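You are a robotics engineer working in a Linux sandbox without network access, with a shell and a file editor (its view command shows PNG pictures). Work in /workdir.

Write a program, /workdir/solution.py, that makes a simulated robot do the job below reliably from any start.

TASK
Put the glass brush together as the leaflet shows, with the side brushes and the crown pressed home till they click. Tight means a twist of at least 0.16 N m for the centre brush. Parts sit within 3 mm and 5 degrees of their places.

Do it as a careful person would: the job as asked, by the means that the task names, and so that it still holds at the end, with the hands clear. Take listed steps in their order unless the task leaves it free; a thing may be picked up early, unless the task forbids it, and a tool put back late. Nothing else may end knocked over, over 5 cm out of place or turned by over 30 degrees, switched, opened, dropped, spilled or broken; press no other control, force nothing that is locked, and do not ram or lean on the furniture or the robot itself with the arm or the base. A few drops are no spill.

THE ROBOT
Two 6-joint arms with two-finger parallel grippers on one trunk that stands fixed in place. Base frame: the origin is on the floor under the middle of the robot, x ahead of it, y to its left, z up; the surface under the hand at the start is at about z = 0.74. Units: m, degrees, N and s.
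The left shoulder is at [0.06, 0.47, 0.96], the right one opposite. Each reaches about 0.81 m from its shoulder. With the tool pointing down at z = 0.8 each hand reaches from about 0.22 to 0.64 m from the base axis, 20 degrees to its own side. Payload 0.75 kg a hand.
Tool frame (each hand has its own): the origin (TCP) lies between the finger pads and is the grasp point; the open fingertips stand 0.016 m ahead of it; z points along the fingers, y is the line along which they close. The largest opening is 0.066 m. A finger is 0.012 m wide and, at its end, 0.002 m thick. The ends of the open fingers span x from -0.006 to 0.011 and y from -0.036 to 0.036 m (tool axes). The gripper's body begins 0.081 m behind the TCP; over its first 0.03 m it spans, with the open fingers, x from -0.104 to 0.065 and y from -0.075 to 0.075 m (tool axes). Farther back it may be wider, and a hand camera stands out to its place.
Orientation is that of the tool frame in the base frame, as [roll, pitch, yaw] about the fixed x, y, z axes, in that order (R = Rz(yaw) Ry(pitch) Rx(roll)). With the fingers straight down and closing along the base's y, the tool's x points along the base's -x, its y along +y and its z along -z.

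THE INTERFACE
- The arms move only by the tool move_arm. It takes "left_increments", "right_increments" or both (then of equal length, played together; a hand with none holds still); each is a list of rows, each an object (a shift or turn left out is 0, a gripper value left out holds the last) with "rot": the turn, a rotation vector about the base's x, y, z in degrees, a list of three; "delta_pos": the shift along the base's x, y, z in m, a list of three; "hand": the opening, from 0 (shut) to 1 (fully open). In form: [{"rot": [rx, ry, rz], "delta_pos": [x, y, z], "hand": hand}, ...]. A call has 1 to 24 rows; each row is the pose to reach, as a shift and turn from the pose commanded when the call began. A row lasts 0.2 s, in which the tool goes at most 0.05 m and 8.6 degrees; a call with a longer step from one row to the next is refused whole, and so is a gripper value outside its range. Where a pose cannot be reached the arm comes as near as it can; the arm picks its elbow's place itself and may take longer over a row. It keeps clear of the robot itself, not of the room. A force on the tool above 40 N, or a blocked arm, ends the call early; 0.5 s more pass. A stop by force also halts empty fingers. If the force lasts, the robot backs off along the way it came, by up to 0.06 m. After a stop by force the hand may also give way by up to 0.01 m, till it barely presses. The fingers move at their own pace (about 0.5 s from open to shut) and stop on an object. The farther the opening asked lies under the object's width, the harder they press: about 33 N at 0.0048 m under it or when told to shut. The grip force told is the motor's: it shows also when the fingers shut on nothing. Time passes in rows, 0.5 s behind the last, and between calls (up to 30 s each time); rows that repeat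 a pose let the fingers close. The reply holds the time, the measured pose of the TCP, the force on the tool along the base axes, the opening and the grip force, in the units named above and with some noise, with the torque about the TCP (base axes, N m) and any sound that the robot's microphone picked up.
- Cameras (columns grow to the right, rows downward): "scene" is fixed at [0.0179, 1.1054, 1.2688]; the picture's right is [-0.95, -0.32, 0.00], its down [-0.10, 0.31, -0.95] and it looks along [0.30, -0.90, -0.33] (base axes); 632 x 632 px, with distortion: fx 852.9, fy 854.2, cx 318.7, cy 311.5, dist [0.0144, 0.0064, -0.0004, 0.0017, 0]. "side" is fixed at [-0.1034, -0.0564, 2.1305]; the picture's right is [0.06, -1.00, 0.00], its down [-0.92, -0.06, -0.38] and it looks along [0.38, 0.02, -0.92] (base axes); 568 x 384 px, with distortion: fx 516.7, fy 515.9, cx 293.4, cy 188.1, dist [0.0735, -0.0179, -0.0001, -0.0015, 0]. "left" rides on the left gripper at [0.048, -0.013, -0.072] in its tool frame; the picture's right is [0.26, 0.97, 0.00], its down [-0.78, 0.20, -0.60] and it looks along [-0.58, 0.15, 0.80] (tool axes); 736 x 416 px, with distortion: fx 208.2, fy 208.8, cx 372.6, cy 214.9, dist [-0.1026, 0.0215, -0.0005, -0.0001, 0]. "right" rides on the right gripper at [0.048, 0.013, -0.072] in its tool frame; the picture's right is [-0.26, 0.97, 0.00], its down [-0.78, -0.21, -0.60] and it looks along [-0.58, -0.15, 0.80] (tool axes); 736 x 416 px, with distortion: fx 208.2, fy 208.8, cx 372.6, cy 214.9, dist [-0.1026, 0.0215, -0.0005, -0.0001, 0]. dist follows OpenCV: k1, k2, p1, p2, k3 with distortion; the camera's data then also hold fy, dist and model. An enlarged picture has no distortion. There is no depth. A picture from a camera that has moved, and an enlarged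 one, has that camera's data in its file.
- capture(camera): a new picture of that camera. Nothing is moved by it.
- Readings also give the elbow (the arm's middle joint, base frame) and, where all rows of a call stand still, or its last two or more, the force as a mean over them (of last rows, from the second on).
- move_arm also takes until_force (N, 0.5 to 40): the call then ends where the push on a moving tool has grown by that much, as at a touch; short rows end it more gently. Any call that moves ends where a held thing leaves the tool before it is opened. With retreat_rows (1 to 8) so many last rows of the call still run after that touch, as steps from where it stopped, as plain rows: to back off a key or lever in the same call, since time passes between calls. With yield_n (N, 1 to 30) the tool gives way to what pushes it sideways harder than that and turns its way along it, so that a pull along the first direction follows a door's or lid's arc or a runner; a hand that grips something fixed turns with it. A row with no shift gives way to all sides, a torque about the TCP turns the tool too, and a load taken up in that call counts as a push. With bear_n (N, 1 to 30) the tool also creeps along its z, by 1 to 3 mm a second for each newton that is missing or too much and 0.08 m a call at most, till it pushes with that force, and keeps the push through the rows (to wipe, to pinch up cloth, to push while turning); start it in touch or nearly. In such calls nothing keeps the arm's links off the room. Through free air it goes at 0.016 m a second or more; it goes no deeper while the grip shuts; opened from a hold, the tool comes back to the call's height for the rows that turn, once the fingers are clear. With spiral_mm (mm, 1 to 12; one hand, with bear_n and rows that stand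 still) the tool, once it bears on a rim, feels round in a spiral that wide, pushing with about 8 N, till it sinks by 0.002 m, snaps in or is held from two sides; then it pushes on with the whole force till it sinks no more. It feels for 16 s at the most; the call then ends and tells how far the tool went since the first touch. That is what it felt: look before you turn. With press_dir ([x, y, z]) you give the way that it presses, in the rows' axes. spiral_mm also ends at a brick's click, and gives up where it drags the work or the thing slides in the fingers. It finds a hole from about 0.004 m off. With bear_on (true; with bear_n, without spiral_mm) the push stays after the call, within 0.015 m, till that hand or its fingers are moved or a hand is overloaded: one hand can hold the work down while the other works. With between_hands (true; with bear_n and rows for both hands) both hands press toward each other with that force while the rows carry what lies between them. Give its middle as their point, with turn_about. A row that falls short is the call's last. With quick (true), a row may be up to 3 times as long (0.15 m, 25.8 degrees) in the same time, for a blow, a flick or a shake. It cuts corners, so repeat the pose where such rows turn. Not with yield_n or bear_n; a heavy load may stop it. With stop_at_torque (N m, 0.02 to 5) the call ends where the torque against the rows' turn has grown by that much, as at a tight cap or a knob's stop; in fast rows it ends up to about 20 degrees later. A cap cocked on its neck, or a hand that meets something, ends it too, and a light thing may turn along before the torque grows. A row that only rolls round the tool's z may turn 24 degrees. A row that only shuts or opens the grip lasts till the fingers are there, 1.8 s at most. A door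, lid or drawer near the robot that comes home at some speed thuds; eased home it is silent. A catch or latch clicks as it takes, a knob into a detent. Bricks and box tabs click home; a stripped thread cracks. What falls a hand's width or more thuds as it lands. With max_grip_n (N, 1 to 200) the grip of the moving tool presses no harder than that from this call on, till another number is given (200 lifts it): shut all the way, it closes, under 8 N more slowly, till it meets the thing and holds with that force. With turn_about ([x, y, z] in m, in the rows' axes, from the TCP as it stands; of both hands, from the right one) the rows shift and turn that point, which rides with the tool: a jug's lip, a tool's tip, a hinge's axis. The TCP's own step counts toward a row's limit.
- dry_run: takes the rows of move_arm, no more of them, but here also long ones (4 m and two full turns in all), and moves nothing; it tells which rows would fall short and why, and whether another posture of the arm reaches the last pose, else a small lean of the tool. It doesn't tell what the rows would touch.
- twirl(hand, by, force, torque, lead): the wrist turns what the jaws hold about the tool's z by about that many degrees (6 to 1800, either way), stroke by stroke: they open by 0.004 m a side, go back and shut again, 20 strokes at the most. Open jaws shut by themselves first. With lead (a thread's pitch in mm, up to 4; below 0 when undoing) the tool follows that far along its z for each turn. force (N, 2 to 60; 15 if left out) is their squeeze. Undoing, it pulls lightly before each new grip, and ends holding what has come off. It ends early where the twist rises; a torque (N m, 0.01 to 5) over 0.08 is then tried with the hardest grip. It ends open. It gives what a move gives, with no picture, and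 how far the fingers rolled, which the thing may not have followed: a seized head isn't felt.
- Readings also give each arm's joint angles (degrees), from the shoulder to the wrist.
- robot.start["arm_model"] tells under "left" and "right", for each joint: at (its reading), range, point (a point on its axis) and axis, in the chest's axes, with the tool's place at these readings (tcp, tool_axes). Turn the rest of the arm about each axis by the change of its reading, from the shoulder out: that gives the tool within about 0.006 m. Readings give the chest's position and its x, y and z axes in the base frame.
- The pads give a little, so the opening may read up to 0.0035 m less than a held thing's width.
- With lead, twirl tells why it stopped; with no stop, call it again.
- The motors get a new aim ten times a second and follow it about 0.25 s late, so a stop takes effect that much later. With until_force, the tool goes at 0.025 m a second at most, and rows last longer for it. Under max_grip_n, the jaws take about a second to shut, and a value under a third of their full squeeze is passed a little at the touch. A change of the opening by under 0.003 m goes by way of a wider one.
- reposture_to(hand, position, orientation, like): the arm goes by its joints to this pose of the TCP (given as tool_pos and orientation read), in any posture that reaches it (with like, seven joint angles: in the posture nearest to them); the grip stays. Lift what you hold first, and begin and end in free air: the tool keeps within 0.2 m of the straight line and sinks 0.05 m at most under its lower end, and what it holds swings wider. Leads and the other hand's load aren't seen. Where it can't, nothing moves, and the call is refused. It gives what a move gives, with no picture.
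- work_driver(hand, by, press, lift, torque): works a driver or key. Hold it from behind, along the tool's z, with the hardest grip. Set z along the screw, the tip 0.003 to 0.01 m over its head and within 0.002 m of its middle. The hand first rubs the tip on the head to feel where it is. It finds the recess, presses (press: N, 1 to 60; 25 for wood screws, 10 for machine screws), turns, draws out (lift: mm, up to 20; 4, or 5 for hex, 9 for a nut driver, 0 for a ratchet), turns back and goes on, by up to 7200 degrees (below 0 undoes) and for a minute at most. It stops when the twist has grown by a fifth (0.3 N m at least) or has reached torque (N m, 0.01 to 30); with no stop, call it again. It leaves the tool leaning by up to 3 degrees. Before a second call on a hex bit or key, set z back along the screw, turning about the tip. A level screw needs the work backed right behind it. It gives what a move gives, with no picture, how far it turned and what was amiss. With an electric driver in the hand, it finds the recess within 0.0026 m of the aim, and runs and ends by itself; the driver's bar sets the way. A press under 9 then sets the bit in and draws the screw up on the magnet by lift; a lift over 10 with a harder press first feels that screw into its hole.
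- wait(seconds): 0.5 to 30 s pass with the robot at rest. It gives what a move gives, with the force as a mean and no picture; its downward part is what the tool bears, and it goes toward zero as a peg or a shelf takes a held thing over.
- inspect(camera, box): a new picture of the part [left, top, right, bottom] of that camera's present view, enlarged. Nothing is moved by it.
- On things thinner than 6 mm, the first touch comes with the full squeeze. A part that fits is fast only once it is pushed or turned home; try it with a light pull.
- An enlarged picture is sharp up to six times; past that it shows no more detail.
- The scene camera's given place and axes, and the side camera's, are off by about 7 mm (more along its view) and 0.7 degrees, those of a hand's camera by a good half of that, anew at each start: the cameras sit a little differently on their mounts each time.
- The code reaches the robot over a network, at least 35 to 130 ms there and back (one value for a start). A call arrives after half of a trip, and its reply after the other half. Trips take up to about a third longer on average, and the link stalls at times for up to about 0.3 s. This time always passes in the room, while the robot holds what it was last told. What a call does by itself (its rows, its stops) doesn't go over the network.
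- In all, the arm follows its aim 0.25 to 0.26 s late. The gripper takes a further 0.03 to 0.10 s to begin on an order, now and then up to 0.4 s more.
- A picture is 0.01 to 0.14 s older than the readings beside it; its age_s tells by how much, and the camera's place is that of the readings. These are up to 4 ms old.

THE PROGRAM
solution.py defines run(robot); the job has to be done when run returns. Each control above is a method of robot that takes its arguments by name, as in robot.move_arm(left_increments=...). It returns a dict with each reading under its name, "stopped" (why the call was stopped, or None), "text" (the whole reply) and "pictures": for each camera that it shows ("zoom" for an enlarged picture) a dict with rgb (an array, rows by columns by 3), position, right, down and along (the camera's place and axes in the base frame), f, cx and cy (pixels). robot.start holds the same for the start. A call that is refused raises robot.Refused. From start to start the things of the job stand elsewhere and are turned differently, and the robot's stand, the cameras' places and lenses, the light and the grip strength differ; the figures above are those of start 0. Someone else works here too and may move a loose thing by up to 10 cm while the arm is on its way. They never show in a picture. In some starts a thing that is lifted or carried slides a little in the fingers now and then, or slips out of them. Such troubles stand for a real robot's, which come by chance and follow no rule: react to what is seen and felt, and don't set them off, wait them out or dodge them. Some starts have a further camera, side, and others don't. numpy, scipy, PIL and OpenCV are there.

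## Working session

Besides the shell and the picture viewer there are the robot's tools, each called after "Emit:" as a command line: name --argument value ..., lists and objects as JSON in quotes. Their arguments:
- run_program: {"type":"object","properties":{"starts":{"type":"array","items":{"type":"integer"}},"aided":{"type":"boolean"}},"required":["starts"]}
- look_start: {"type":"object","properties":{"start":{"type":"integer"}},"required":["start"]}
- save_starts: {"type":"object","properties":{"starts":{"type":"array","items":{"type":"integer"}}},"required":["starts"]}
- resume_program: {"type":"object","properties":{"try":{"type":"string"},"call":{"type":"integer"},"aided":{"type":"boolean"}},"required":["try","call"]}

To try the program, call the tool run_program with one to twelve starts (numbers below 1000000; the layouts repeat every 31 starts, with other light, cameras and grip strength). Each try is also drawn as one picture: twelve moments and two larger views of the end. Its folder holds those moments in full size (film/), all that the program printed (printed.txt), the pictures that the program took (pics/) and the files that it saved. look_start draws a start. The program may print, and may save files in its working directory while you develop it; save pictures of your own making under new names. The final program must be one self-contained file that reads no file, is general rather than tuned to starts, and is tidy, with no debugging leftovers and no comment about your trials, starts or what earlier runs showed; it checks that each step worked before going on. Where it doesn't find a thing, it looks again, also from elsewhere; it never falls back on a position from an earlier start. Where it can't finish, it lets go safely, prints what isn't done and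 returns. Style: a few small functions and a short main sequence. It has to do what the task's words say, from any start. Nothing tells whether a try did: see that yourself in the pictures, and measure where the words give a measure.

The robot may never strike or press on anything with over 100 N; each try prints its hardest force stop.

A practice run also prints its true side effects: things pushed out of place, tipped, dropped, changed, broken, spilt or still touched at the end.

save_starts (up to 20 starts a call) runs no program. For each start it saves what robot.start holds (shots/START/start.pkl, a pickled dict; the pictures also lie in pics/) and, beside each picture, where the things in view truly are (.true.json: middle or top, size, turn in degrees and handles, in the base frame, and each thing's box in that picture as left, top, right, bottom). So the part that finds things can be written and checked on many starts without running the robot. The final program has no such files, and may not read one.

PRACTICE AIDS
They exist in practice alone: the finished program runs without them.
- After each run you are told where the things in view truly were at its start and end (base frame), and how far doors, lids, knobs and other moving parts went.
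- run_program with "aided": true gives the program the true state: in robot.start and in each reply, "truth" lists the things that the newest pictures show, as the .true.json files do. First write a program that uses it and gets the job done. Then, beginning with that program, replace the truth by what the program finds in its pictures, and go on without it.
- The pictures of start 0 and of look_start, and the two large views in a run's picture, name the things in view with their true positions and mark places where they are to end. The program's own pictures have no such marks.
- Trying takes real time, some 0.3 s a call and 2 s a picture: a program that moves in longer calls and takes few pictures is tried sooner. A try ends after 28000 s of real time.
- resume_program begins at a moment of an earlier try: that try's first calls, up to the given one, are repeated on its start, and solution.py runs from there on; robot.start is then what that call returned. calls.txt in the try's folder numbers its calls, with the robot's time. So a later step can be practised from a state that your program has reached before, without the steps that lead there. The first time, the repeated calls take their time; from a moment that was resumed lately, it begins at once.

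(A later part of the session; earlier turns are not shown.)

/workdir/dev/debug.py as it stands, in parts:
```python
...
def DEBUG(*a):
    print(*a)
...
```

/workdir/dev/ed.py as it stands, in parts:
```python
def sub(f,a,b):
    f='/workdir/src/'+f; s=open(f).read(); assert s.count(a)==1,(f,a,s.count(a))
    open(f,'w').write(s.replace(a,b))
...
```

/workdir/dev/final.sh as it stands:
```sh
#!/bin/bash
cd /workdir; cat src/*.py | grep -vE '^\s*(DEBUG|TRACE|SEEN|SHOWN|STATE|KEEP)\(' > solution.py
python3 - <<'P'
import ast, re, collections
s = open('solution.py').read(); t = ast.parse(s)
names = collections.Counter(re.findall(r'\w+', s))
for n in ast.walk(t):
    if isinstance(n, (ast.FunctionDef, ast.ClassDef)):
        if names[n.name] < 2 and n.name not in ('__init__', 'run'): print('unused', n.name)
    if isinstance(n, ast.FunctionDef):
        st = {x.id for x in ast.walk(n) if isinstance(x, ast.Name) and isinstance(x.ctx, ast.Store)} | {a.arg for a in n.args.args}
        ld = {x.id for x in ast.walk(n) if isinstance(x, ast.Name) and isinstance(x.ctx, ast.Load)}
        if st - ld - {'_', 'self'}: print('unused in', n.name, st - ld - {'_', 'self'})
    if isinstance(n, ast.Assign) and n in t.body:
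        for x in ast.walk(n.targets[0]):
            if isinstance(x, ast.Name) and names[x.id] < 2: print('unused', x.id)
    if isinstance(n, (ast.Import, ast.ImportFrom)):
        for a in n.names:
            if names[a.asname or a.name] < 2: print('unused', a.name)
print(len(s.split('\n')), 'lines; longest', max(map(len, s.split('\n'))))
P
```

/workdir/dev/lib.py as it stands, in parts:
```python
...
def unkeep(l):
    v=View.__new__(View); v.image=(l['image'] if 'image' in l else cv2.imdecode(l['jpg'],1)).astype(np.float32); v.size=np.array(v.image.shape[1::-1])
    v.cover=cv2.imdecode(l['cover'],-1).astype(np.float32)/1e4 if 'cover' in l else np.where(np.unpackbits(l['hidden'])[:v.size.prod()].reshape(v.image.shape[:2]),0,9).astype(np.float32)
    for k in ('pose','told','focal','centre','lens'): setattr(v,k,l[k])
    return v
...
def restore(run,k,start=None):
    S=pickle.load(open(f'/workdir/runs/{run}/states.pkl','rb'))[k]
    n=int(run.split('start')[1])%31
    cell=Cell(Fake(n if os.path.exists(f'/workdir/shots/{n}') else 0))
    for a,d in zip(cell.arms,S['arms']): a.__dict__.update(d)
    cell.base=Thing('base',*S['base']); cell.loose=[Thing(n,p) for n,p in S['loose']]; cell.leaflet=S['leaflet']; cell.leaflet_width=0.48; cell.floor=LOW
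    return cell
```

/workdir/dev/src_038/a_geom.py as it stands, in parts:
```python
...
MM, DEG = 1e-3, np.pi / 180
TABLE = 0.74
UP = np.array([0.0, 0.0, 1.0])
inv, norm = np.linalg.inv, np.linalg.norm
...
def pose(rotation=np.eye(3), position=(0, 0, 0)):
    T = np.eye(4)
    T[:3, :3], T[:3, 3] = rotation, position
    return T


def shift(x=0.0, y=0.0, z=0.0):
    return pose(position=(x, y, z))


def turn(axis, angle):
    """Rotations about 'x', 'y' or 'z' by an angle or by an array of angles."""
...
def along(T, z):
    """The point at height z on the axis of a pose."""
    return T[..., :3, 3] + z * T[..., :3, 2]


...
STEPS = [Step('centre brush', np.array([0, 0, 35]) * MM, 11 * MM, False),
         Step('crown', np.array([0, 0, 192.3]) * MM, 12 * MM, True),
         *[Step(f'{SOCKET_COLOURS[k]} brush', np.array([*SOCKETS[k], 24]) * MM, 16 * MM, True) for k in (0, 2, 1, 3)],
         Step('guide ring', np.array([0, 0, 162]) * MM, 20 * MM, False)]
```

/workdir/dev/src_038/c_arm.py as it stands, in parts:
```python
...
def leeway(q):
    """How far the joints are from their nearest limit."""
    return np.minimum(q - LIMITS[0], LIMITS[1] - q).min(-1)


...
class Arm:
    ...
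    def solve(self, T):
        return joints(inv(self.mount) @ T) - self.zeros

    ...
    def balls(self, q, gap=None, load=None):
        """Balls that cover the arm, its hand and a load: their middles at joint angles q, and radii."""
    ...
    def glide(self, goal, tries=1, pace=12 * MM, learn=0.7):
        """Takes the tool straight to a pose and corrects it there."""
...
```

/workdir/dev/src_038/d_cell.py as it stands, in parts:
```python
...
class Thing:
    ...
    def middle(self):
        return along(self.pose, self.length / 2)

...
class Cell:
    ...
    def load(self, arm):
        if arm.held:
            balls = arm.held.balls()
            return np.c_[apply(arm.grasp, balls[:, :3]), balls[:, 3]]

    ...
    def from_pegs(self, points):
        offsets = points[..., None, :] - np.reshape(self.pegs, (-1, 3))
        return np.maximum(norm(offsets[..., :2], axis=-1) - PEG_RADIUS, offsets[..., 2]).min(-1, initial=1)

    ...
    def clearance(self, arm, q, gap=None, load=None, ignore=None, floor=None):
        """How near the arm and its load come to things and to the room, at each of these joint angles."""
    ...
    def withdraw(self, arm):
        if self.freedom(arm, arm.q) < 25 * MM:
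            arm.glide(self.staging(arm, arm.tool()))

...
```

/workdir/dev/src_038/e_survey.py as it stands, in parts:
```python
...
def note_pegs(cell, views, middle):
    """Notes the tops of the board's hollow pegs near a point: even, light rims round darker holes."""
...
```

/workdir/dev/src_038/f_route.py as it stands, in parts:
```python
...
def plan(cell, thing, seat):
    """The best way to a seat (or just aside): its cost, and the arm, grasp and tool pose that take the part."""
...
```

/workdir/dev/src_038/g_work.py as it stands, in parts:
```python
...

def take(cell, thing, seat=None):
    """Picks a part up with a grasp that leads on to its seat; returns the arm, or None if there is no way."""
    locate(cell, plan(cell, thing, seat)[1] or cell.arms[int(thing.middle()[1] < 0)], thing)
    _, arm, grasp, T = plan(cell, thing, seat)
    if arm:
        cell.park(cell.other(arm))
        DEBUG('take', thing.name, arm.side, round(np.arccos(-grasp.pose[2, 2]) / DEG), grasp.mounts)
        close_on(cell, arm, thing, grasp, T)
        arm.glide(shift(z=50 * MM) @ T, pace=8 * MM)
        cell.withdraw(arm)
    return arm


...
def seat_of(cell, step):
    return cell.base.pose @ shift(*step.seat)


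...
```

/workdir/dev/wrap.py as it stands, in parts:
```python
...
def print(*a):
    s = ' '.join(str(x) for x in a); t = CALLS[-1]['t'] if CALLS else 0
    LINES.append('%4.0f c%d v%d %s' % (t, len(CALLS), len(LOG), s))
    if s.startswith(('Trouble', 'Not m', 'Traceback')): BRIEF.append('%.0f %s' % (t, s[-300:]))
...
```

View /tmp/a.png

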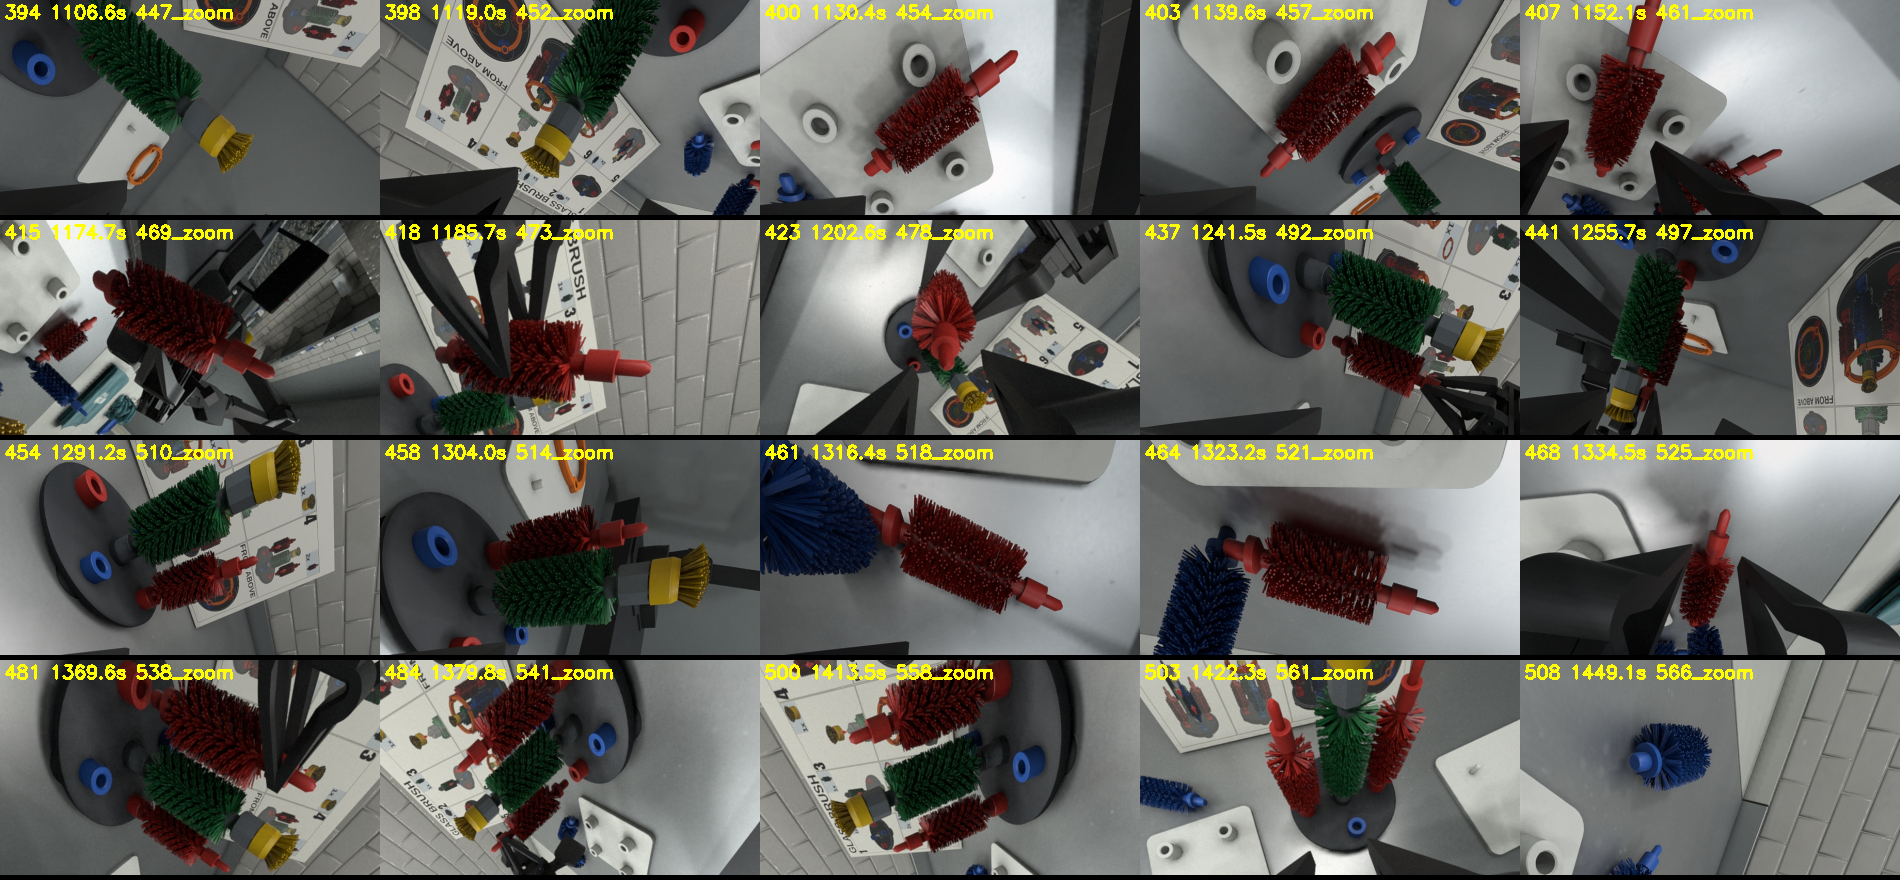

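View /tmp/b.png

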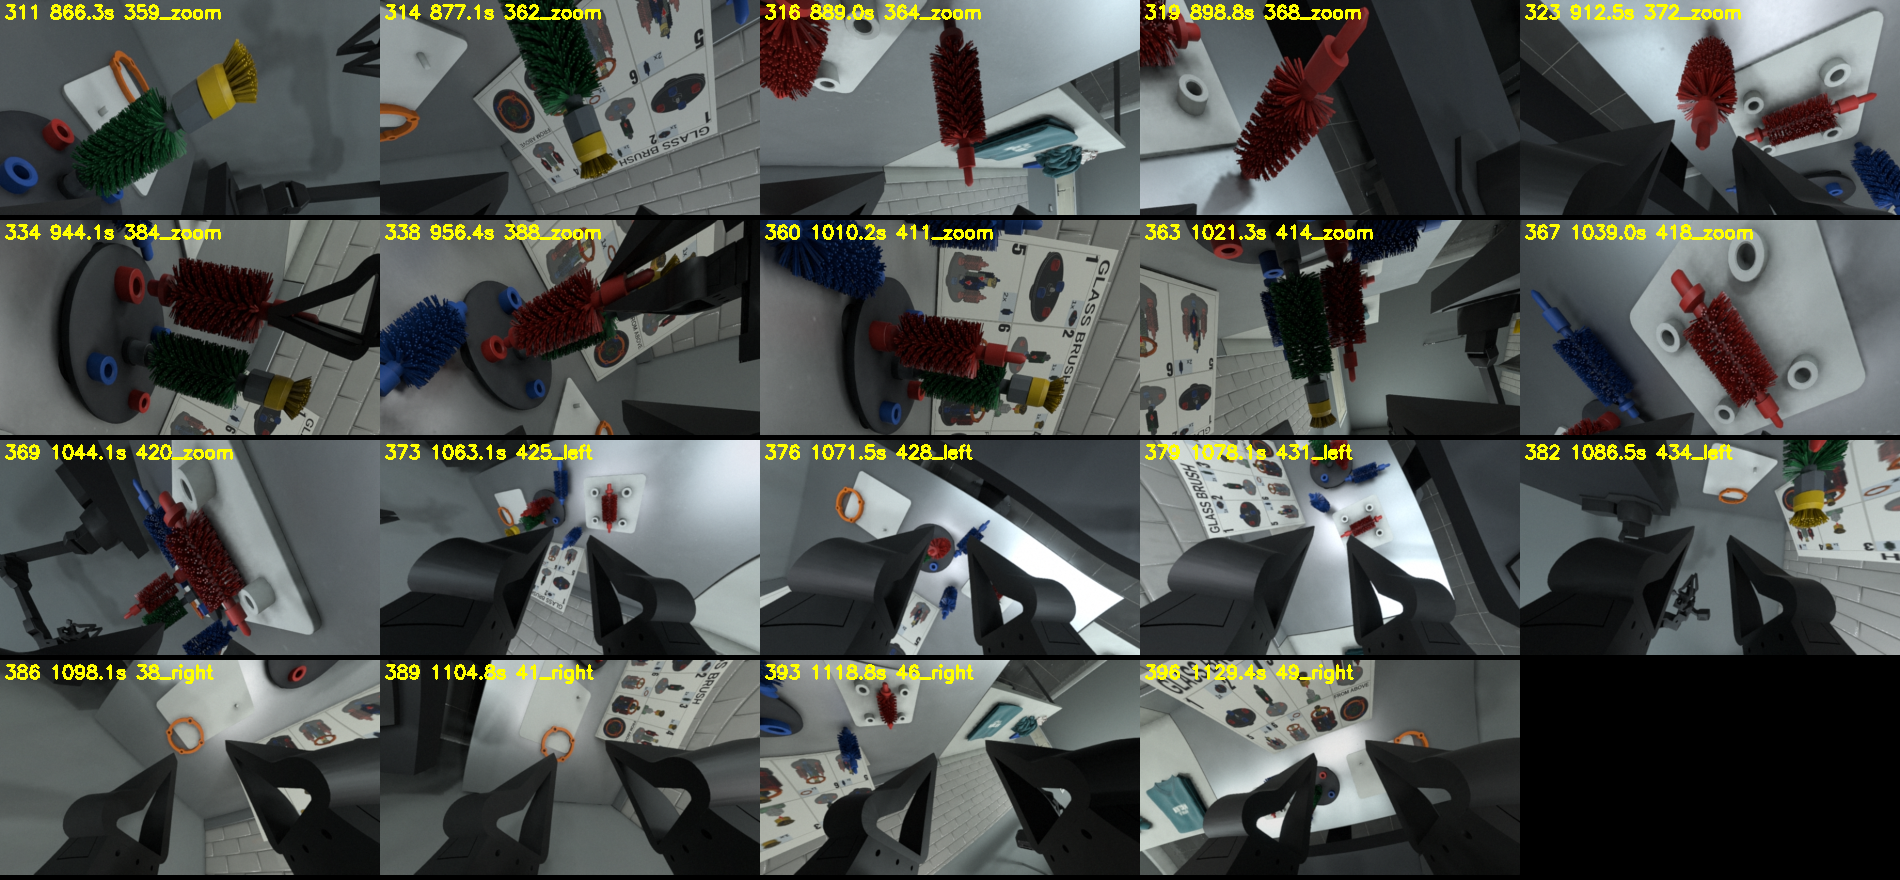

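```bash
cd /workdir; export PYTHONPATH=$PYTHONPATH:dev; python3 - <<'E'
from ed import *
sub('g_work.py','''def take(cell, thing, seat=None):''','''def lift_off(cell, arm, T):
    """Lifts the held part; from under a neighbour it is first drawn out sideways."""
    draws = np.r_[[0 * UP], 25 * MM * turn('z', np.arange(0, 360, 15) * DEG)[:, :3, 0] + 3 * MM * UP]
    stops = [(0.3, 0), (0.6, 0)] + [(1, height * MM) for height in range(0, 51, 5)]
    q = arm.solve(np.array([[shift(*share * draw + rise * UP) @ T for share, rise in stops] for draw in draws]))
    free = cell.clearance(arm, q, arm.width, cell.load(arm), floor=TABLE - 0.02)
    points, radii = arm.balls(q, arm.width, cell.load(arm))
    free = np.where(leeway(q) > 0, np.minimum(free, (cell.from_pegs(points) - radii).min(-1)), -1).min(1)
    DEBUG('  lift free %.1f best %.1f' % (free[0] / MM, free.max() / MM))
    if free[0] < min(free.max(), 2 * MM) - 6 * MM:
        T = shift(*draws[free.argmax()]) @ T
        arm.glide(T, pace=4 * MM, learn=0)
    arm.glide(shift(z=50 * MM) @ T, pace=8 * MM)


def take(cell, thing, seat=None):''')
sub('g_work.py','''        arm.glide(shift(z=50 * MM) @ T, pace=8 * MM)
        cell.withdraw(arm)''','''        lift_off(cell, arm, T)
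        cell.withdraw(arm)''')
E
cat > /tmp/t.py <<'E'
from lib import *
import lib
out=[]
lib.DEBUG=lambda *a: out.append(' '.join(map(str,a)))
def trial(cell,thing,step,label):
    c,arm,g,T=plan(cell,thing,seat_of(cell,step))
    if arm is None: print(label,'no plan'); return
    arm.held,arm.grasp,arm.width=thing,inv(T)@thing.pose,g.width
    moves=[]; arm.glide=lambda G,**k: moves.append(((G-T)[:3,3]/MM).round())
    t=time.time(); lift_off(cell,arm,T)
    if len(moves)>1 or float(out[-1].split()[2])<-2.5: print(label,thing.name,'up%.2f'%thing.pose[2,2],out[-1],moves,'%.2fs'%(time.time()-t),flush=True)
    arm.held=None
# the overhang case, from the true places
cell=restore('035_start42',2); cell.base.pose=shift(.427,-.05,TABLE)@turn('z',-88*DEG)
cell.leaflet=shift(.66,0,TABLE)
red=Thing('red brush',shift(.387,.334,.7625)@turn('z',171.5*DEG)@turn('y',np.pi/2)@shift(z=-.079)); blue=Thing('blue brush',shift(.474,.321,TABLE))
cell.loose=[red,blue]; trial(cell,red,STEPS[3],'overhang')
n=0
for f in sorted(glob.glob('runs/03[345]*/states.pkl')):
    run=f.split('/')[1]; S=pickle.load(open(f,'rb')); L=pickle.load(open(f'runs/{run}/log.pkl','rb'))
    for k,s in enumerate(S):
        cell=restore(run,k)
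        nxt=S[k+1]['call'] if k+1<len(S) else 9999
        vs=[l for l in L if s['call']<l.get('call',-1)<=nxt and l['tag']==s['tag']][:2]
        if len(vs)<2 or not vs[0]['items']: continue
        P=vs[0]['items'][0][1]
        thing=min([t for t in cell.loose if t.name==s['tag']],key=lambda t:norm(t.middle()-along(P,t.length/2)),default=None)
        if thing is None or (thing.pose[2,2]>0.97 and 'brush' in thing.name and k%3): continue
        step=next(x for x in STEPS if x.name==s['tag'])
        note_pegs(cell,[unkeep(l) for l in vs],thing.middle()); n+=1
        trial(cell,thing,step,f'{run} {k}')
print(n)
E
timeout 570 python3 /tmp/t.py
```

```text
overhang red brush up0.00   lift free -13.5 best 5.1 [array([-24.,   6.,   3.]), array([-24.,   6.,  53.])] 0.04s
142
```

```bash
cd /workdir; dev/final.sh; cp solution.py dev/final_039.py; rm -rf dev/src_039; cp -r src dev/src_039; diff dev/final_038.py solution.py; grep -nE "open\(|pickle|DEBUG|truth|STATE|SEEN" solution.py
```

```text
1536 lines; longest 120
1188a1189,1202
> def lift_off(cell, arm, T):
>     """Lifts the held part; from under a neighbour it is first drawn out sideways."""
>     draws = np.r_[[0 * UP], 25 * MM * turn('z', np.arange(0, 360, 15) * DEG)[:, :3, 0] + 3 * MM * UP]
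>     stops = [(0.3, 0), (0.6, 0)] + [(1, height * MM) for height in range(0, 51, 5)]
>     q = arm.solve(np.array([[shift(*share * draw + rise * UP) @ T for share, rise in stops] for draw in draws]))
>     free = cell.clearance(arm, q, arm.width, cell.load(arm), floor=TABLE - 0.02)
>     points, radii = arm.balls(q, arm.width, cell.load(arm))
>     free = np.where(leeway(q) > 0, np.minimum(free, (cell.from_pegs(points) - radii).min(-1)), -1).min(1)
>     if free[0] < min(free.max(), 2 * MM) - 6 * MM:
>         T = shift(*draws[free.argmax()]) @ T
>         arm.glide(T, pace=4 * MM, learn=0)
>     arm.glide(shift(z=50 * MM) @ T, pace=8 * MM)
> 
> 
1196c1210
<         arm.glide(shift(z=50 * MM) @ T, pace=8 * MM)
---
>         lift_off(cell, arm, T)
```

Emit:
run_program --starts '[89,120,87,91,54,57,59,61,62,66,76,77]'

```text
start 89: the program ran to its end; ended at 1802 s after 650 calls; force stops 0; side effects: none; picture: runs/039_start89/film.png
truly, at the start (base frame, m): brush base middle [0.427, -0.05, 0.763], turned -133.0 degrees; guide ring middle [0.375, -0.44, 0.754], turned 180.0 degrees; centre brush middle [0.398, -0.253, 0.835], turned 20.0 degrees; crown brush middle [0.528, -0.243, 0.759], turned 99.0 degrees; side brush middle [0.344, 0.179, 0.771], turned -80.0 degrees; side brush middle [0.531, 0.23, 0.763], turned 150.0 degrees; side brush middle [0.474, 0.321, 0.819], turned 6.0 degrees; side brush middle [0.387, 0.334, 0.763], turned 72.0 degrees; side brush board middle [0.386, 0.19, 0.753], turned -90.0 degrees; centre brush board middle [0.372, -0.356, 0.752], turned -82.0 degrees; glass brush leaflet middle [0.692, -0.023, 0.873], turned -95.0 degrees
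truly, at the end (base frame, m): brush base middle [0.428, -0.049, 0.763], turned -134.0 degrees; guide ring middle [0.428, -0.049, 0.908], turned 136.0 degrees; centre brush middle [0.428, -0.049, 0.857], turned 38.0 degrees; crown brush middle [0.428, -0.049, 0.951], turned 122.0 degrees; side brush middle [0.429, -0.107, 0.843], turned 60.0 degrees; side brush middle [0.485, -0.048, 0.843], turned 41.0 degrees; side brush middle [0.37, -0.05, 0.843], turned -78.0 degrees; side brush middle [0.426, 0.009, 0.843], turned 135.0 degrees; centre brush board middle [0.372, -0.356, 0.752], turned -82.0 degrees; side brush board middle [0.386, 0.19, 0.753], turned -90.0 degrees
Trouble: the right arm was stopped: stopped in row 10 (right hand): the held thing left the tool; the commanded pose is now the measured one.
The centre brush is mounted.
The crown is mounted.
The red brush is mounted.
The red brush is mounted.
The blue brush is mounted.
The blue brush is mounted.
The guide ring is mounted.

start 120: the program ran to its end; ended at 1912 s after 687 calls; force stops 0; side effects: none; picture: runs/039_start120/film.png
truly, at the start (base frame, m): brush base middle [0.427, -0.05, 0.763], turned -133.0 degrees; guide ring middle [0.375, -0.44, 0.754], turned 180.0 degrees; centre brush middle [0.398, -0.253, 0.835], turned 20.0 degrees; crown brush middle [0.528, -0.243, 0.759], turned 99.0 degrees; side brush middle [0.343, 0.179, 0.771], turned -80.0 degrees; side brush middle [0.531, 0.23, 0.763], turned 150.0 degrees; side brush middle [0.474, 0.322, 0.819], turned 6.0 degrees; side brush middle [0.387, 0.334, 0.763], turned 72.0 degrees; side brush board middle [0.386, 0.19, 0.753], turned -90.0 degrees; centre brush board middle [0.372, -0.356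, 0.752], turned -82.0 degrees; glass brush leaflet middle [0.692, -0.022, 0.873], turned -95.0 degrees
truly, at the end (base frame, m): brush base middle [0.427, -0.05, 0.763], turned -133.0 degrees; guide ring middle [0.428, -0.049, 0.908], turned 137.0 degrees; centre brush middle [0.427, -0.05, 0.857], turned 25.0 degrees; crown brush middle [0.427, -0.05, 0.952], turned 126.0 degrees; side brush middle [0.429, -0.107, 0.843], turned -19.0 degrees; side brush middle [0.369, -0.051, 0.843], turned 4.0 degrees; side brush middle [0.485, -0.048, 0.843], turned 9.0 degrees; side brush middle [0.425, 0.008, 0.843], turned 142.0 degrees; centre brush board middle [0.372, -0.356, 0.752], turned -82.0 degrees; side brush board middle [0.386, 0.19, 0.753], turned -90.0 degrees
The centre brush is mounted.
The crown is mounted.
The red brush is mounted.
The red brush is mounted.
The blue brush is mounted.
The blue brush is mounted.
Trouble: the guide ring has moved.
The guide ring is mounted.

start 87: the program ran to its end; ended at 1504 s after 548 calls; force stops 0; side effects: none; picture: runs/039_start87/film.png
truly, at the start (base frame, m): brush base middle [0.344, -0.005, 0.763], turned -89.0 degrees; guide ring middle [0.424, -0.37, 0.753], turned 33.0 degrees; centre brush middle [0.315, -0.146, 0.827], turned 83.0 degrees; crown brush middle [0.323, -0.22, 0.767], turned -38.0 degrees; side brush middle [0.357, 0.374, 0.819], turned 61.0 degrees; side brush middle [0.474, 0.174, 0.819], turned 149.0 degrees; side brush middle [0.309, 0.222, 0.771], turned -143.0 degrees; side brush middle [0.33, 0.128, 0.819], turned -179.0 degrees; side brush board middle [0.335, 0.24, 0.753], turned -90.0 degrees; glass brush leaflet middle [0.632, 0.116, 0.873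], turned -94.0 degrees; centre brush board middle [0.335, -0.29, 0.752], turned -90.0 degrees
truly, at the end (base frame, m): brush base middle [0.344, -0.005, 0.763], turned -91.0 degrees; guide ring middle [0.345, -0.004, 0.908], turned 89.0 degrees; centre brush middle [0.344, -0.005, 0.857], turned 91.0 degrees; crown brush middle [0.344, -0.005, 0.951], turned -153.0 degrees; side brush middle [0.303, 0.036, 0.843], turned 26.0 degrees; side brush middle [0.385, 0.036, 0.843], turned 43.0 degrees; side brush middle [0.303, -0.046, 0.843], turned 27.0 degrees; side brush middle [0.385, -0.046, 0.843], turned -104.0 degrees; centre brush board middle [0.335, -0.29, 0.752], turned -90.0 degrees; side brush board middle [0.335, 0.24, 0.753], turned -90.0 degrees
The centre brush is mounted.
The crown is mounted.
The red brush is mounted.
The red brush is mounted.
The blue brush is mounted.
The blue brush is mounted.
The guide ring is mounted.

start 91: the program ran to its end; ended at 1648 s after 595 calls; force stops 0; side effects: none; picture: runs/039_start91/film.png
truly, at the start (base frame, m): brush base middle [0.438, -0.027, 0.763], turned 173.0 degrees; guide ring middle [0.458, -0.408, 0.754], turned -119.0 degrees; centre brush middle [0.429, -0.18, 0.827], turned -46.0 degrees; crown brush middle [0.314, -0.202, 0.759], turned 86.0 degrees; side brush middle [0.347, 0.19, 0.771], turned 88.0 degrees; side brush middle [0.397, 0.305, 0.819], turned 47.0 degrees; side brush middle [0.512, 0.127, 0.819], turned -48.0 degrees; side brush middle [0.491, 0.227, 0.771], turned 142.0 degrees; side brush board middle [0.404, 0.188, 0.753], turned -88.0 degrees; glass brush leaflet middle [0.69, -0.127, 0.873], turned -99.0 degrees; centre brush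 board middle [0.386, -0.382, 0.752], turned -103.0 degrees
truly, at the end (base frame, m): brush base middle [0.439, -0.029, 0.763], turned 172.0 degrees; guide ring middle [0.44, -0.028, 0.908], turned -8.0 degrees; centre brush middle [0.439, -0.029, 0.857], turned -48.0 degrees; crown brush middle [0.439, -0.029, 0.951], turned -20.0 degrees; side brush middle [0.393, -0.063, 0.843], turned -38.0 degrees; side brush middle [0.405, 0.018, 0.843], turned 24.0 degrees; side brush middle [0.474, -0.075, 0.843], turned -90.0 degrees; side brush middle [0.486, 0.006, 0.843], turned 8.0 degrees; centre brush board middle [0.386, -0.382, 0.752], turned -103.0 degrees; side brush board middle [0.404, 0.188, 0.753], turned -88.0 degrees
The centre brush is mounted.
The crown is mounted.
The red brush is mounted.
The red brush is mounted.
The blue brush is mounted.
The blue brush is mounted.
The guide ring is mounted.

start 54: the program ran to its end; ended at 1667 s after 617 calls; force stops 0; side effects: none; picture: runs/039_start54/film.png
truly, at the start (base frame, m): brush base middle [0.446, -0.082, 0.763], turned -45.0 degrees; guide ring middle [0.396, -0.443, 0.754], turned 136.0 degrees; centre brush middle [0.564, -0.348, 0.827], turned -6.0 degrees; crown brush middle [0.334, -0.274, 0.767], turned 110.0 degrees; side brush middle [0.42, 0.322, 0.819], turned 40.0 degrees; side brush middle [0.558, 0.281, 0.819], turned -102.0 degrees; side brush middle [0.51, 0.083, 0.819], turned -33.0 degrees; side brush middle [0.511, 0.181, 0.771], turned -133.0 degrees; side brush board middle [0.435, 0.19, 0.753], turned -90.0 degrees; centre brush board middle [0.409, -0.376, 0.752], turned -95.0 degrees; glass brush leaflet middle [0.74, -0.133, 0.873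], turned -96.0 degrees
truly, at the end (base frame, m): brush base middle [0.446, -0.082, 0.763], turned -46.0 degrees; guide ring middle [0.447, -0.081, 0.908], turned -136.0 degrees; centre brush middle [0.446, -0.082, 0.857], turned 13.0 degrees; crown brush middle [0.446, -0.082, 0.951], turned -19.0 degrees; side brush middle [0.388, -0.081, 0.843], turned -56.0 degrees; side brush middle [0.447, -0.024, 0.843], turned -172.0 degrees; side brush middle [0.446, -0.14, 0.843], turned 10.0 degrees; side brush middle [0.504, -0.082, 0.843], turned 99.0 degrees; centre brush board middle [0.409, -0.376, 0.752], turned -95.0 degrees; side brush board middle [0.435, 0.19, 0.753], turned -90.0 degrees
The centre brush is mounted.
The crown is mounted.
The red brush is mounted.
The red brush is mounted.
The blue brush is mounted.
The blue brush is mounted.
The guide ring is mounted.

start 57: the program ran to its end; ended at 1574 s after 595 calls; force stops 0; side effects: none; picture: runs/039_start57/film.png
truly, at the start (base frame, m): brush base middle [0.484, -0.059, 0.763], turned 94.0 degrees; guide ring middle [0.446, -0.465, 0.753], turned -136.0 degrees; centre brush middle [0.418, -0.208, 0.835], turned -90.0 degrees; crown brush middle [0.35, -0.233, 0.767], turned -127.0 degrees; side brush middle [0.56, 0.107, 0.819], turned 55.0 degrees; side brush middle [0.354, 0.225, 0.771], turned 74.0 degrees; side brush middle [0.581, 0.207, 0.819], turned 132.0 degrees; side brush middle [0.431, 0.12, 0.771], turned 13.0 degrees; centre brush board middle [0.43, -0.328, 0.752], turned -81.0 degrees; side brush board middle [0.422, 0.206, 0.753], turned -92.0 degrees; glass brush leaflet middle [0.745, 0.001, 0.873], turned -87.0 degrees
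truly, at the end (base frame, m): brush base middle [0.484, -0.059, 0.763], turned 94.0 degrees; guide ring middle [0.484, -0.059, 0.908], turned 4.0 degrees; centre brush middle [0.484, -0.059, 0.857], turned -161.0 degrees; crown brush middle [0.484, -0.059, 0.951], turned 145.0 degrees; side brush middle [0.44, -0.021, 0.843], turned 51.0 degrees; side brush middle [0.446, -0.103, 0.843], turned 43.0 degrees; side brush middle [0.522, -0.015, 0.843], turned 138.0 degrees; side brush middle [0.528, -0.097, 0.843], turned -80.0 degrees; centre brush board middle [0.43, -0.328, 0.752], turned -81.0 degrees; side brush board middle [0.422, 0.206, 0.753], turned -92.0 degrees
The centre brush is mounted.
The crown is mounted.
The red brush is mounted.
The red brush is mounted.
The blue brush is mounted.
The blue brush is mounted.
The guide ring is mounted.

start 59: the program ran to its end; ended at 1567 s after 569 calls; force stops 0; side effects: none; picture: runs/039_start59/film.png
truly, at the start (base frame, m): brush base middle [0.431, -0.097, 0.763], turned -71.0 degrees; guide ring middle [0.464, -0.487, 0.754], turned 67.0 degrees; centre brush middle [0.609, -0.312, 0.827], turned -157.0 degrees; crown brush middle [0.371, -0.271, 0.767], turned -126.0 degrees; side brush middle [0.317, 0.347, 0.763], turned -124.0 degrees; side brush middle [0.465, 0.285, 0.763], turned 139.0 degrees; side brush middle [0.566, 0.199, 0.819], turned -116.0 degrees; side brush middle [0.521, 0.066, 0.819], turned -170.0 degrees; side brush board middle [0.421, 0.146, 0.753], turned -89.0 degrees
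truly, at the end (base frame, m): brush base middle [0.431, -0.097, 0.763], turned -71.0 degrees; guide ring middle [0.431, -0.097, 0.908], turned 109.0 degrees; centre brush middle [0.431, -0.097, 0.857], turned -128.0 degrees; crown brush middle [0.431, -0.097, 0.951], turned -110.0 degrees; side brush middle [0.483, -0.122, 0.843], turned -89.0 degrees; side brush middle [0.405, -0.149, 0.843], turned -34.0 degrees; side brush middle [0.456, -0.045, 0.843], turned 164.0 degrees; side brush middle [0.378, -0.072, 0.843], turned -178.0 degrees; centre brush board middle [0.425, -0.383, 0.752], turned -86.0 degrees
The centre brush is mounted.
The crown is mounted.
The red brush is mounted.
The red brush is mounted.
The blue brush is mounted.
The blue brush is mounted.
The guide ring is mounted.

start 61: the program ran to its end; ended at 1491 s after 529 calls; force stops 0; side effects: none; picture: runs/039_start61/film.png
truly, at the start (base frame, m): brush base middle [0.355, -0.06, 0.763], turned -90.0 degrees; guide ring middle [0.418, -0.375, 0.754], turned 29.0 degrees; centre brush middle [0.414, -0.2, 0.827], turned -161.0 degrees; crown brush middle [0.301, -0.414, 0.767], turned 165.0 degrees; side brush middle [0.307, 0.067, 0.819], turned 93.0 degrees; side brush middle [0.448, 0.127, 0.819], turned 115.0 degrees; side brush middle [0.377, 0.066, 0.819], turned 94.0 degrees; side brush middle [0.301, 0.315, 0.819], turned 60.0 degrees; side brush board middle [0.335, 0.19, 0.753], turned -90.0 degrees; centre brush board middle [0.336, -0.387, 0.752], turned -75.0 degrees
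truly, at the end (base frame, m): brush base middle [0.35, -0.051, 0.763], turned -97.0 degrees; guide ring middle [0.35, -0.051, 0.908], turned 83.0 degrees; centre brush middle [0.35, -0.051, 0.857], turned -151.0 degrees; crown brush middle [0.35, -0.051, 0.951], turned -18.0 degrees; side brush middle [0.386, -0.097, 0.843], turned 161.0 degrees; side brush middle [0.304, -0.087, 0.843], turned -178.0 degrees; side brush middle [0.395, -0.015, 0.843], turned 42.0 degrees; side brush middle [0.314, -0.006, 0.843], turned 32.0 degrees; centre brush board middle [0.336, -0.387, 0.752], turned -75.0 degrees; side brush board middle [0.335, 0.19, 0.753], turned -90.0 degrees
The centre brush is mounted.
The crown is mounted.
The red brush is mounted.
The red brush is mounted.
The blue brush is mounted.
The blue brush is mounted.
The guide ring is mounted.

start 62: the program ran to its end; ended at 1601 s after 584 calls; force stops 0; side effects: none; picture: runs/039_start62/film.png
truly, at the start (base frame, m): brush base middle [0.444, -0.076, 0.763], turned -86.0 degrees; guide ring middle [0.478, -0.444, 0.754], turned 84.0 degrees; centre brush middle [0.563, -0.223, 0.827], turned 56.0 degrees; crown brush middle [0.352, -0.223, 0.767], turned 101.0 degrees; side brush middle [0.363, 0.31, 0.819], turned -31.0 degrees; side brush middle [0.526, 0.063, 0.819], turned -153.0 degrees; side brush middle [0.341, 0.023, 0.763], turned 79.0 degrees; side brush middle [0.411, 0.2, 0.771], turned 98.0 degrees; centre brush board middle [0.435, -0.34, 0.752], turned -90.0 degrees; side brush board middle [0.433, 0.185, 0.753], turned -92.0 degrees; glass brush leaflet middle [0.726, -0.138, 0.873], turned -91.0 degrees
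truly, at the end (base frame, m): brush base middle [0.444, -0.076, 0.763], turned -86.0 degrees; guide ring middle [0.444, -0.076, 0.908], turned -176.0 degrees; centre brush middle [0.444, -0.076, 0.857], turned 76.0 degrees; crown brush middle [0.444, -0.076, 0.951], turned -142.0 degrees; side brush middle [0.4, -0.038, 0.843], turned 49.0 degrees; side brush middle [0.481, -0.032, 0.843], turned 179.0 degrees; side brush middle [0.406, -0.12, 0.843], turned 65.0 degrees; side brush middle [0.488, -0.114, 0.843], turned 179.0 degrees; centre brush board middle [0.435, -0.34, 0.752], turned -90.0 degrees; side brush board middle [0.433, 0.185, 0.753], turned -92.0 degrees
The centre brush is mounted.
The crown is mounted.
The red brush is mounted.
The red brush is mounted.
The blue brush is mounted.
The blue brush is mounted.
The guide ring is mounted.

start 66: the program ran to its end; ended at 1580 s after 565 calls; force stops 0; side effects: none; picture: runs/039_start66/film.png
truly, at the start (base frame, m): brush base middle [0.355, -0.11, 0.763], turned -90.0 degrees; guide ring middle [0.337, -0.521, 0.754], turned -80.0 degrees; centre brush middle [0.446, -0.25, 0.827], turned 24.0 degrees; crown brush middle [0.244, -0.411, 0.767], turned -51.0 degrees; side brush middle [0.32, 0.267, 0.819], turned -34.0 degrees; side brush middle [0.579, 0.161, 0.763], turned -177.0 degrees; side brush middle [0.466, 0.051, 0.819], turned 162.0 degrees; side brush middle [0.353, 0.027, 0.819], turned -136.0 degrees; side brush board middle [0.335, 0.14, 0.753], turned -90.0 degrees; glass brush leaflet middle [0.654, -0.073, 0.873], turned -103.0 degrees; centre brush board middle [0.303, -0.41, 0.752], turned -69.0 degrees
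truly, at the end (base frame, m): brush base middle [0.356, -0.11, 0.763], turned -91.0 degrees; guide ring middle [0.355, -0.109, 0.908], turned 179.0 degrees; centre brush middle [0.356, -0.11, 0.857], turned 28.0 degrees; crown brush middle [0.356, -0.11, 0.951], turned -120.0 degrees; side brush middle [0.315, -0.068, 0.843], turned 51.0 degrees; side brush middle [0.397, -0.07, 0.843], turned 22.0 degrees; side brush middle [0.314, -0.15, 0.843], turned 114.0 degrees; side brush middle [0.396, -0.152, 0.843], turned -39.0 degrees; centre brush board middle [0.303, -0.41, 0.752], turned -69.0 degrees
The centre brush is mounted.
The crown is mounted.
The red brush is mounted.
The red brush is mounted.
The blue brush is mounted.
The blue brush is mounted.
The guide ring is mounted.

start 76: the program ran to its end; ended at 1594 s after 568 calls; force stops 0; side effects: none; picture: runs/039_start76/film.png
truly, at the start (base frame, m): brush base middle [0.426, -0.053, 0.763], turned -83.0 degrees; guide ring middle [0.435, -0.453, 0.752], turned 45.0 degrees; centre brush middle [0.395, -0.245, 0.835], turned -173.0 degrees; crown brush middle [0.281, -0.158, 0.759], turned -154.0 degrees; side brush middle [0.415, 0.323, 0.819], turned 72.0 degrees; side brush middle [0.52, 0.151, 0.819], turned -149.0 degrees; side brush middle [0.413, 0.107, 0.771], turned 65.0 degrees; side brush middle [0.499, 0.278, 0.819], turned -93.0 degrees; side brush board middle [0.385, 0.19, 0.753], turned -90.0 degrees; centre brush board middle [0.372, -0.346, 0.752], turned -91.0 degrees
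truly, at the end (base frame, m): brush base middle [0.425, -0.053, 0.763], turned -85.0 degrees; guide ring middle [0.426, -0.054, 0.908], turned -174.0 degrees; centre brush middle [0.425, -0.053, 0.857], turned -169.0 degrees; crown brush middle [0.425, -0.053, 0.951], turned 82.0 degrees; side brush middle [0.47, -0.091, 0.843], turned -82.0 degrees; side brush middle [0.462, -0.009, 0.843], turned 177.0 degrees; side brush middle [0.388, -0.098, 0.843], turned -32.0 degrees; side brush middle [0.381, -0.016, 0.843], turned -146.0 degrees; centre brush board middle [0.372, -0.346, 0.752], turned -91.0 degrees; side brush board middle [0.385, 0.19, 0.753], turned -90.0 degrees
The centre brush is mounted.
The crown is mounted.
The red brush is mounted.
The red brush is mounted.
The blue brush is mounted.
The blue brush is mounted.
The guide ring is mounted.

start 77: the program ran to its end; ended at 1598 s after 569 calls; force stops 0; side effects: none; picture: runs/039_start77/film.png
truly, at the start (base frame, m): brush base middle [0.405, -0.06, 0.763], turned -90.0 degrees; guide ring middle [0.319, -0.445, 0.754], turned -171.0 degrees; centre brush middle [0.538, -0.268, 0.827], turned -86.0 degrees; crown brush middle [0.457, -0.192, 0.759], turned -159.0 degrees; side brush middle [0.448, 0.067, 0.819], turned -73.0 degrees; side brush middle [0.34, 0.317, 0.819], turned 52.0 degrees; side brush middle [0.53, 0.094, 0.819], turned -170.0 degrees; side brush middle [0.469, 0.215, 0.771], turned -175.0 degrees; side brush board middle [0.385, 0.19, 0.753], turned -90.0 degrees; centre brush board middle [0.31, -0.337, 0.752], turned -86.0 degrees; glass brush leaflet middle [0.696, -0.012, 0.873], turned -89.0 degrees
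truly, at the end (base frame, m): brush base middle [0.401, -0.057, 0.763], turned -95.0 degrees; guide ring middle [0.401, -0.056, 0.908], turned -5.0 degrees; centre brush middle [0.401, -0.057, 0.857], turned -65.0 degrees; crown brush middle [0.401, -0.057, 0.951], turned -143.0 degrees; side brush middle [0.364, -0.012, 0.843], turned -76.0 degrees; side brush middle [0.445, -0.019, 0.843], turned 91.0 degrees; side brush middle [0.357, -0.094, 0.843], turned -154.0 degrees; side brush middle [0.438, -0.101, 0.843], turned 162.0 degrees; centre brush board middle [0.31, -0.337, 0.752], turned -86.0 degrees; side brush board middle [0.385, 0.19, 0.753], turned -90.0 degrees
The centre brush is mounted.
The crown is mounted.
The red brush is mounted.
The red brush is mounted.
The blue brush is mounted.
The blue brush is mounted.
The guide ring is mounted.
```

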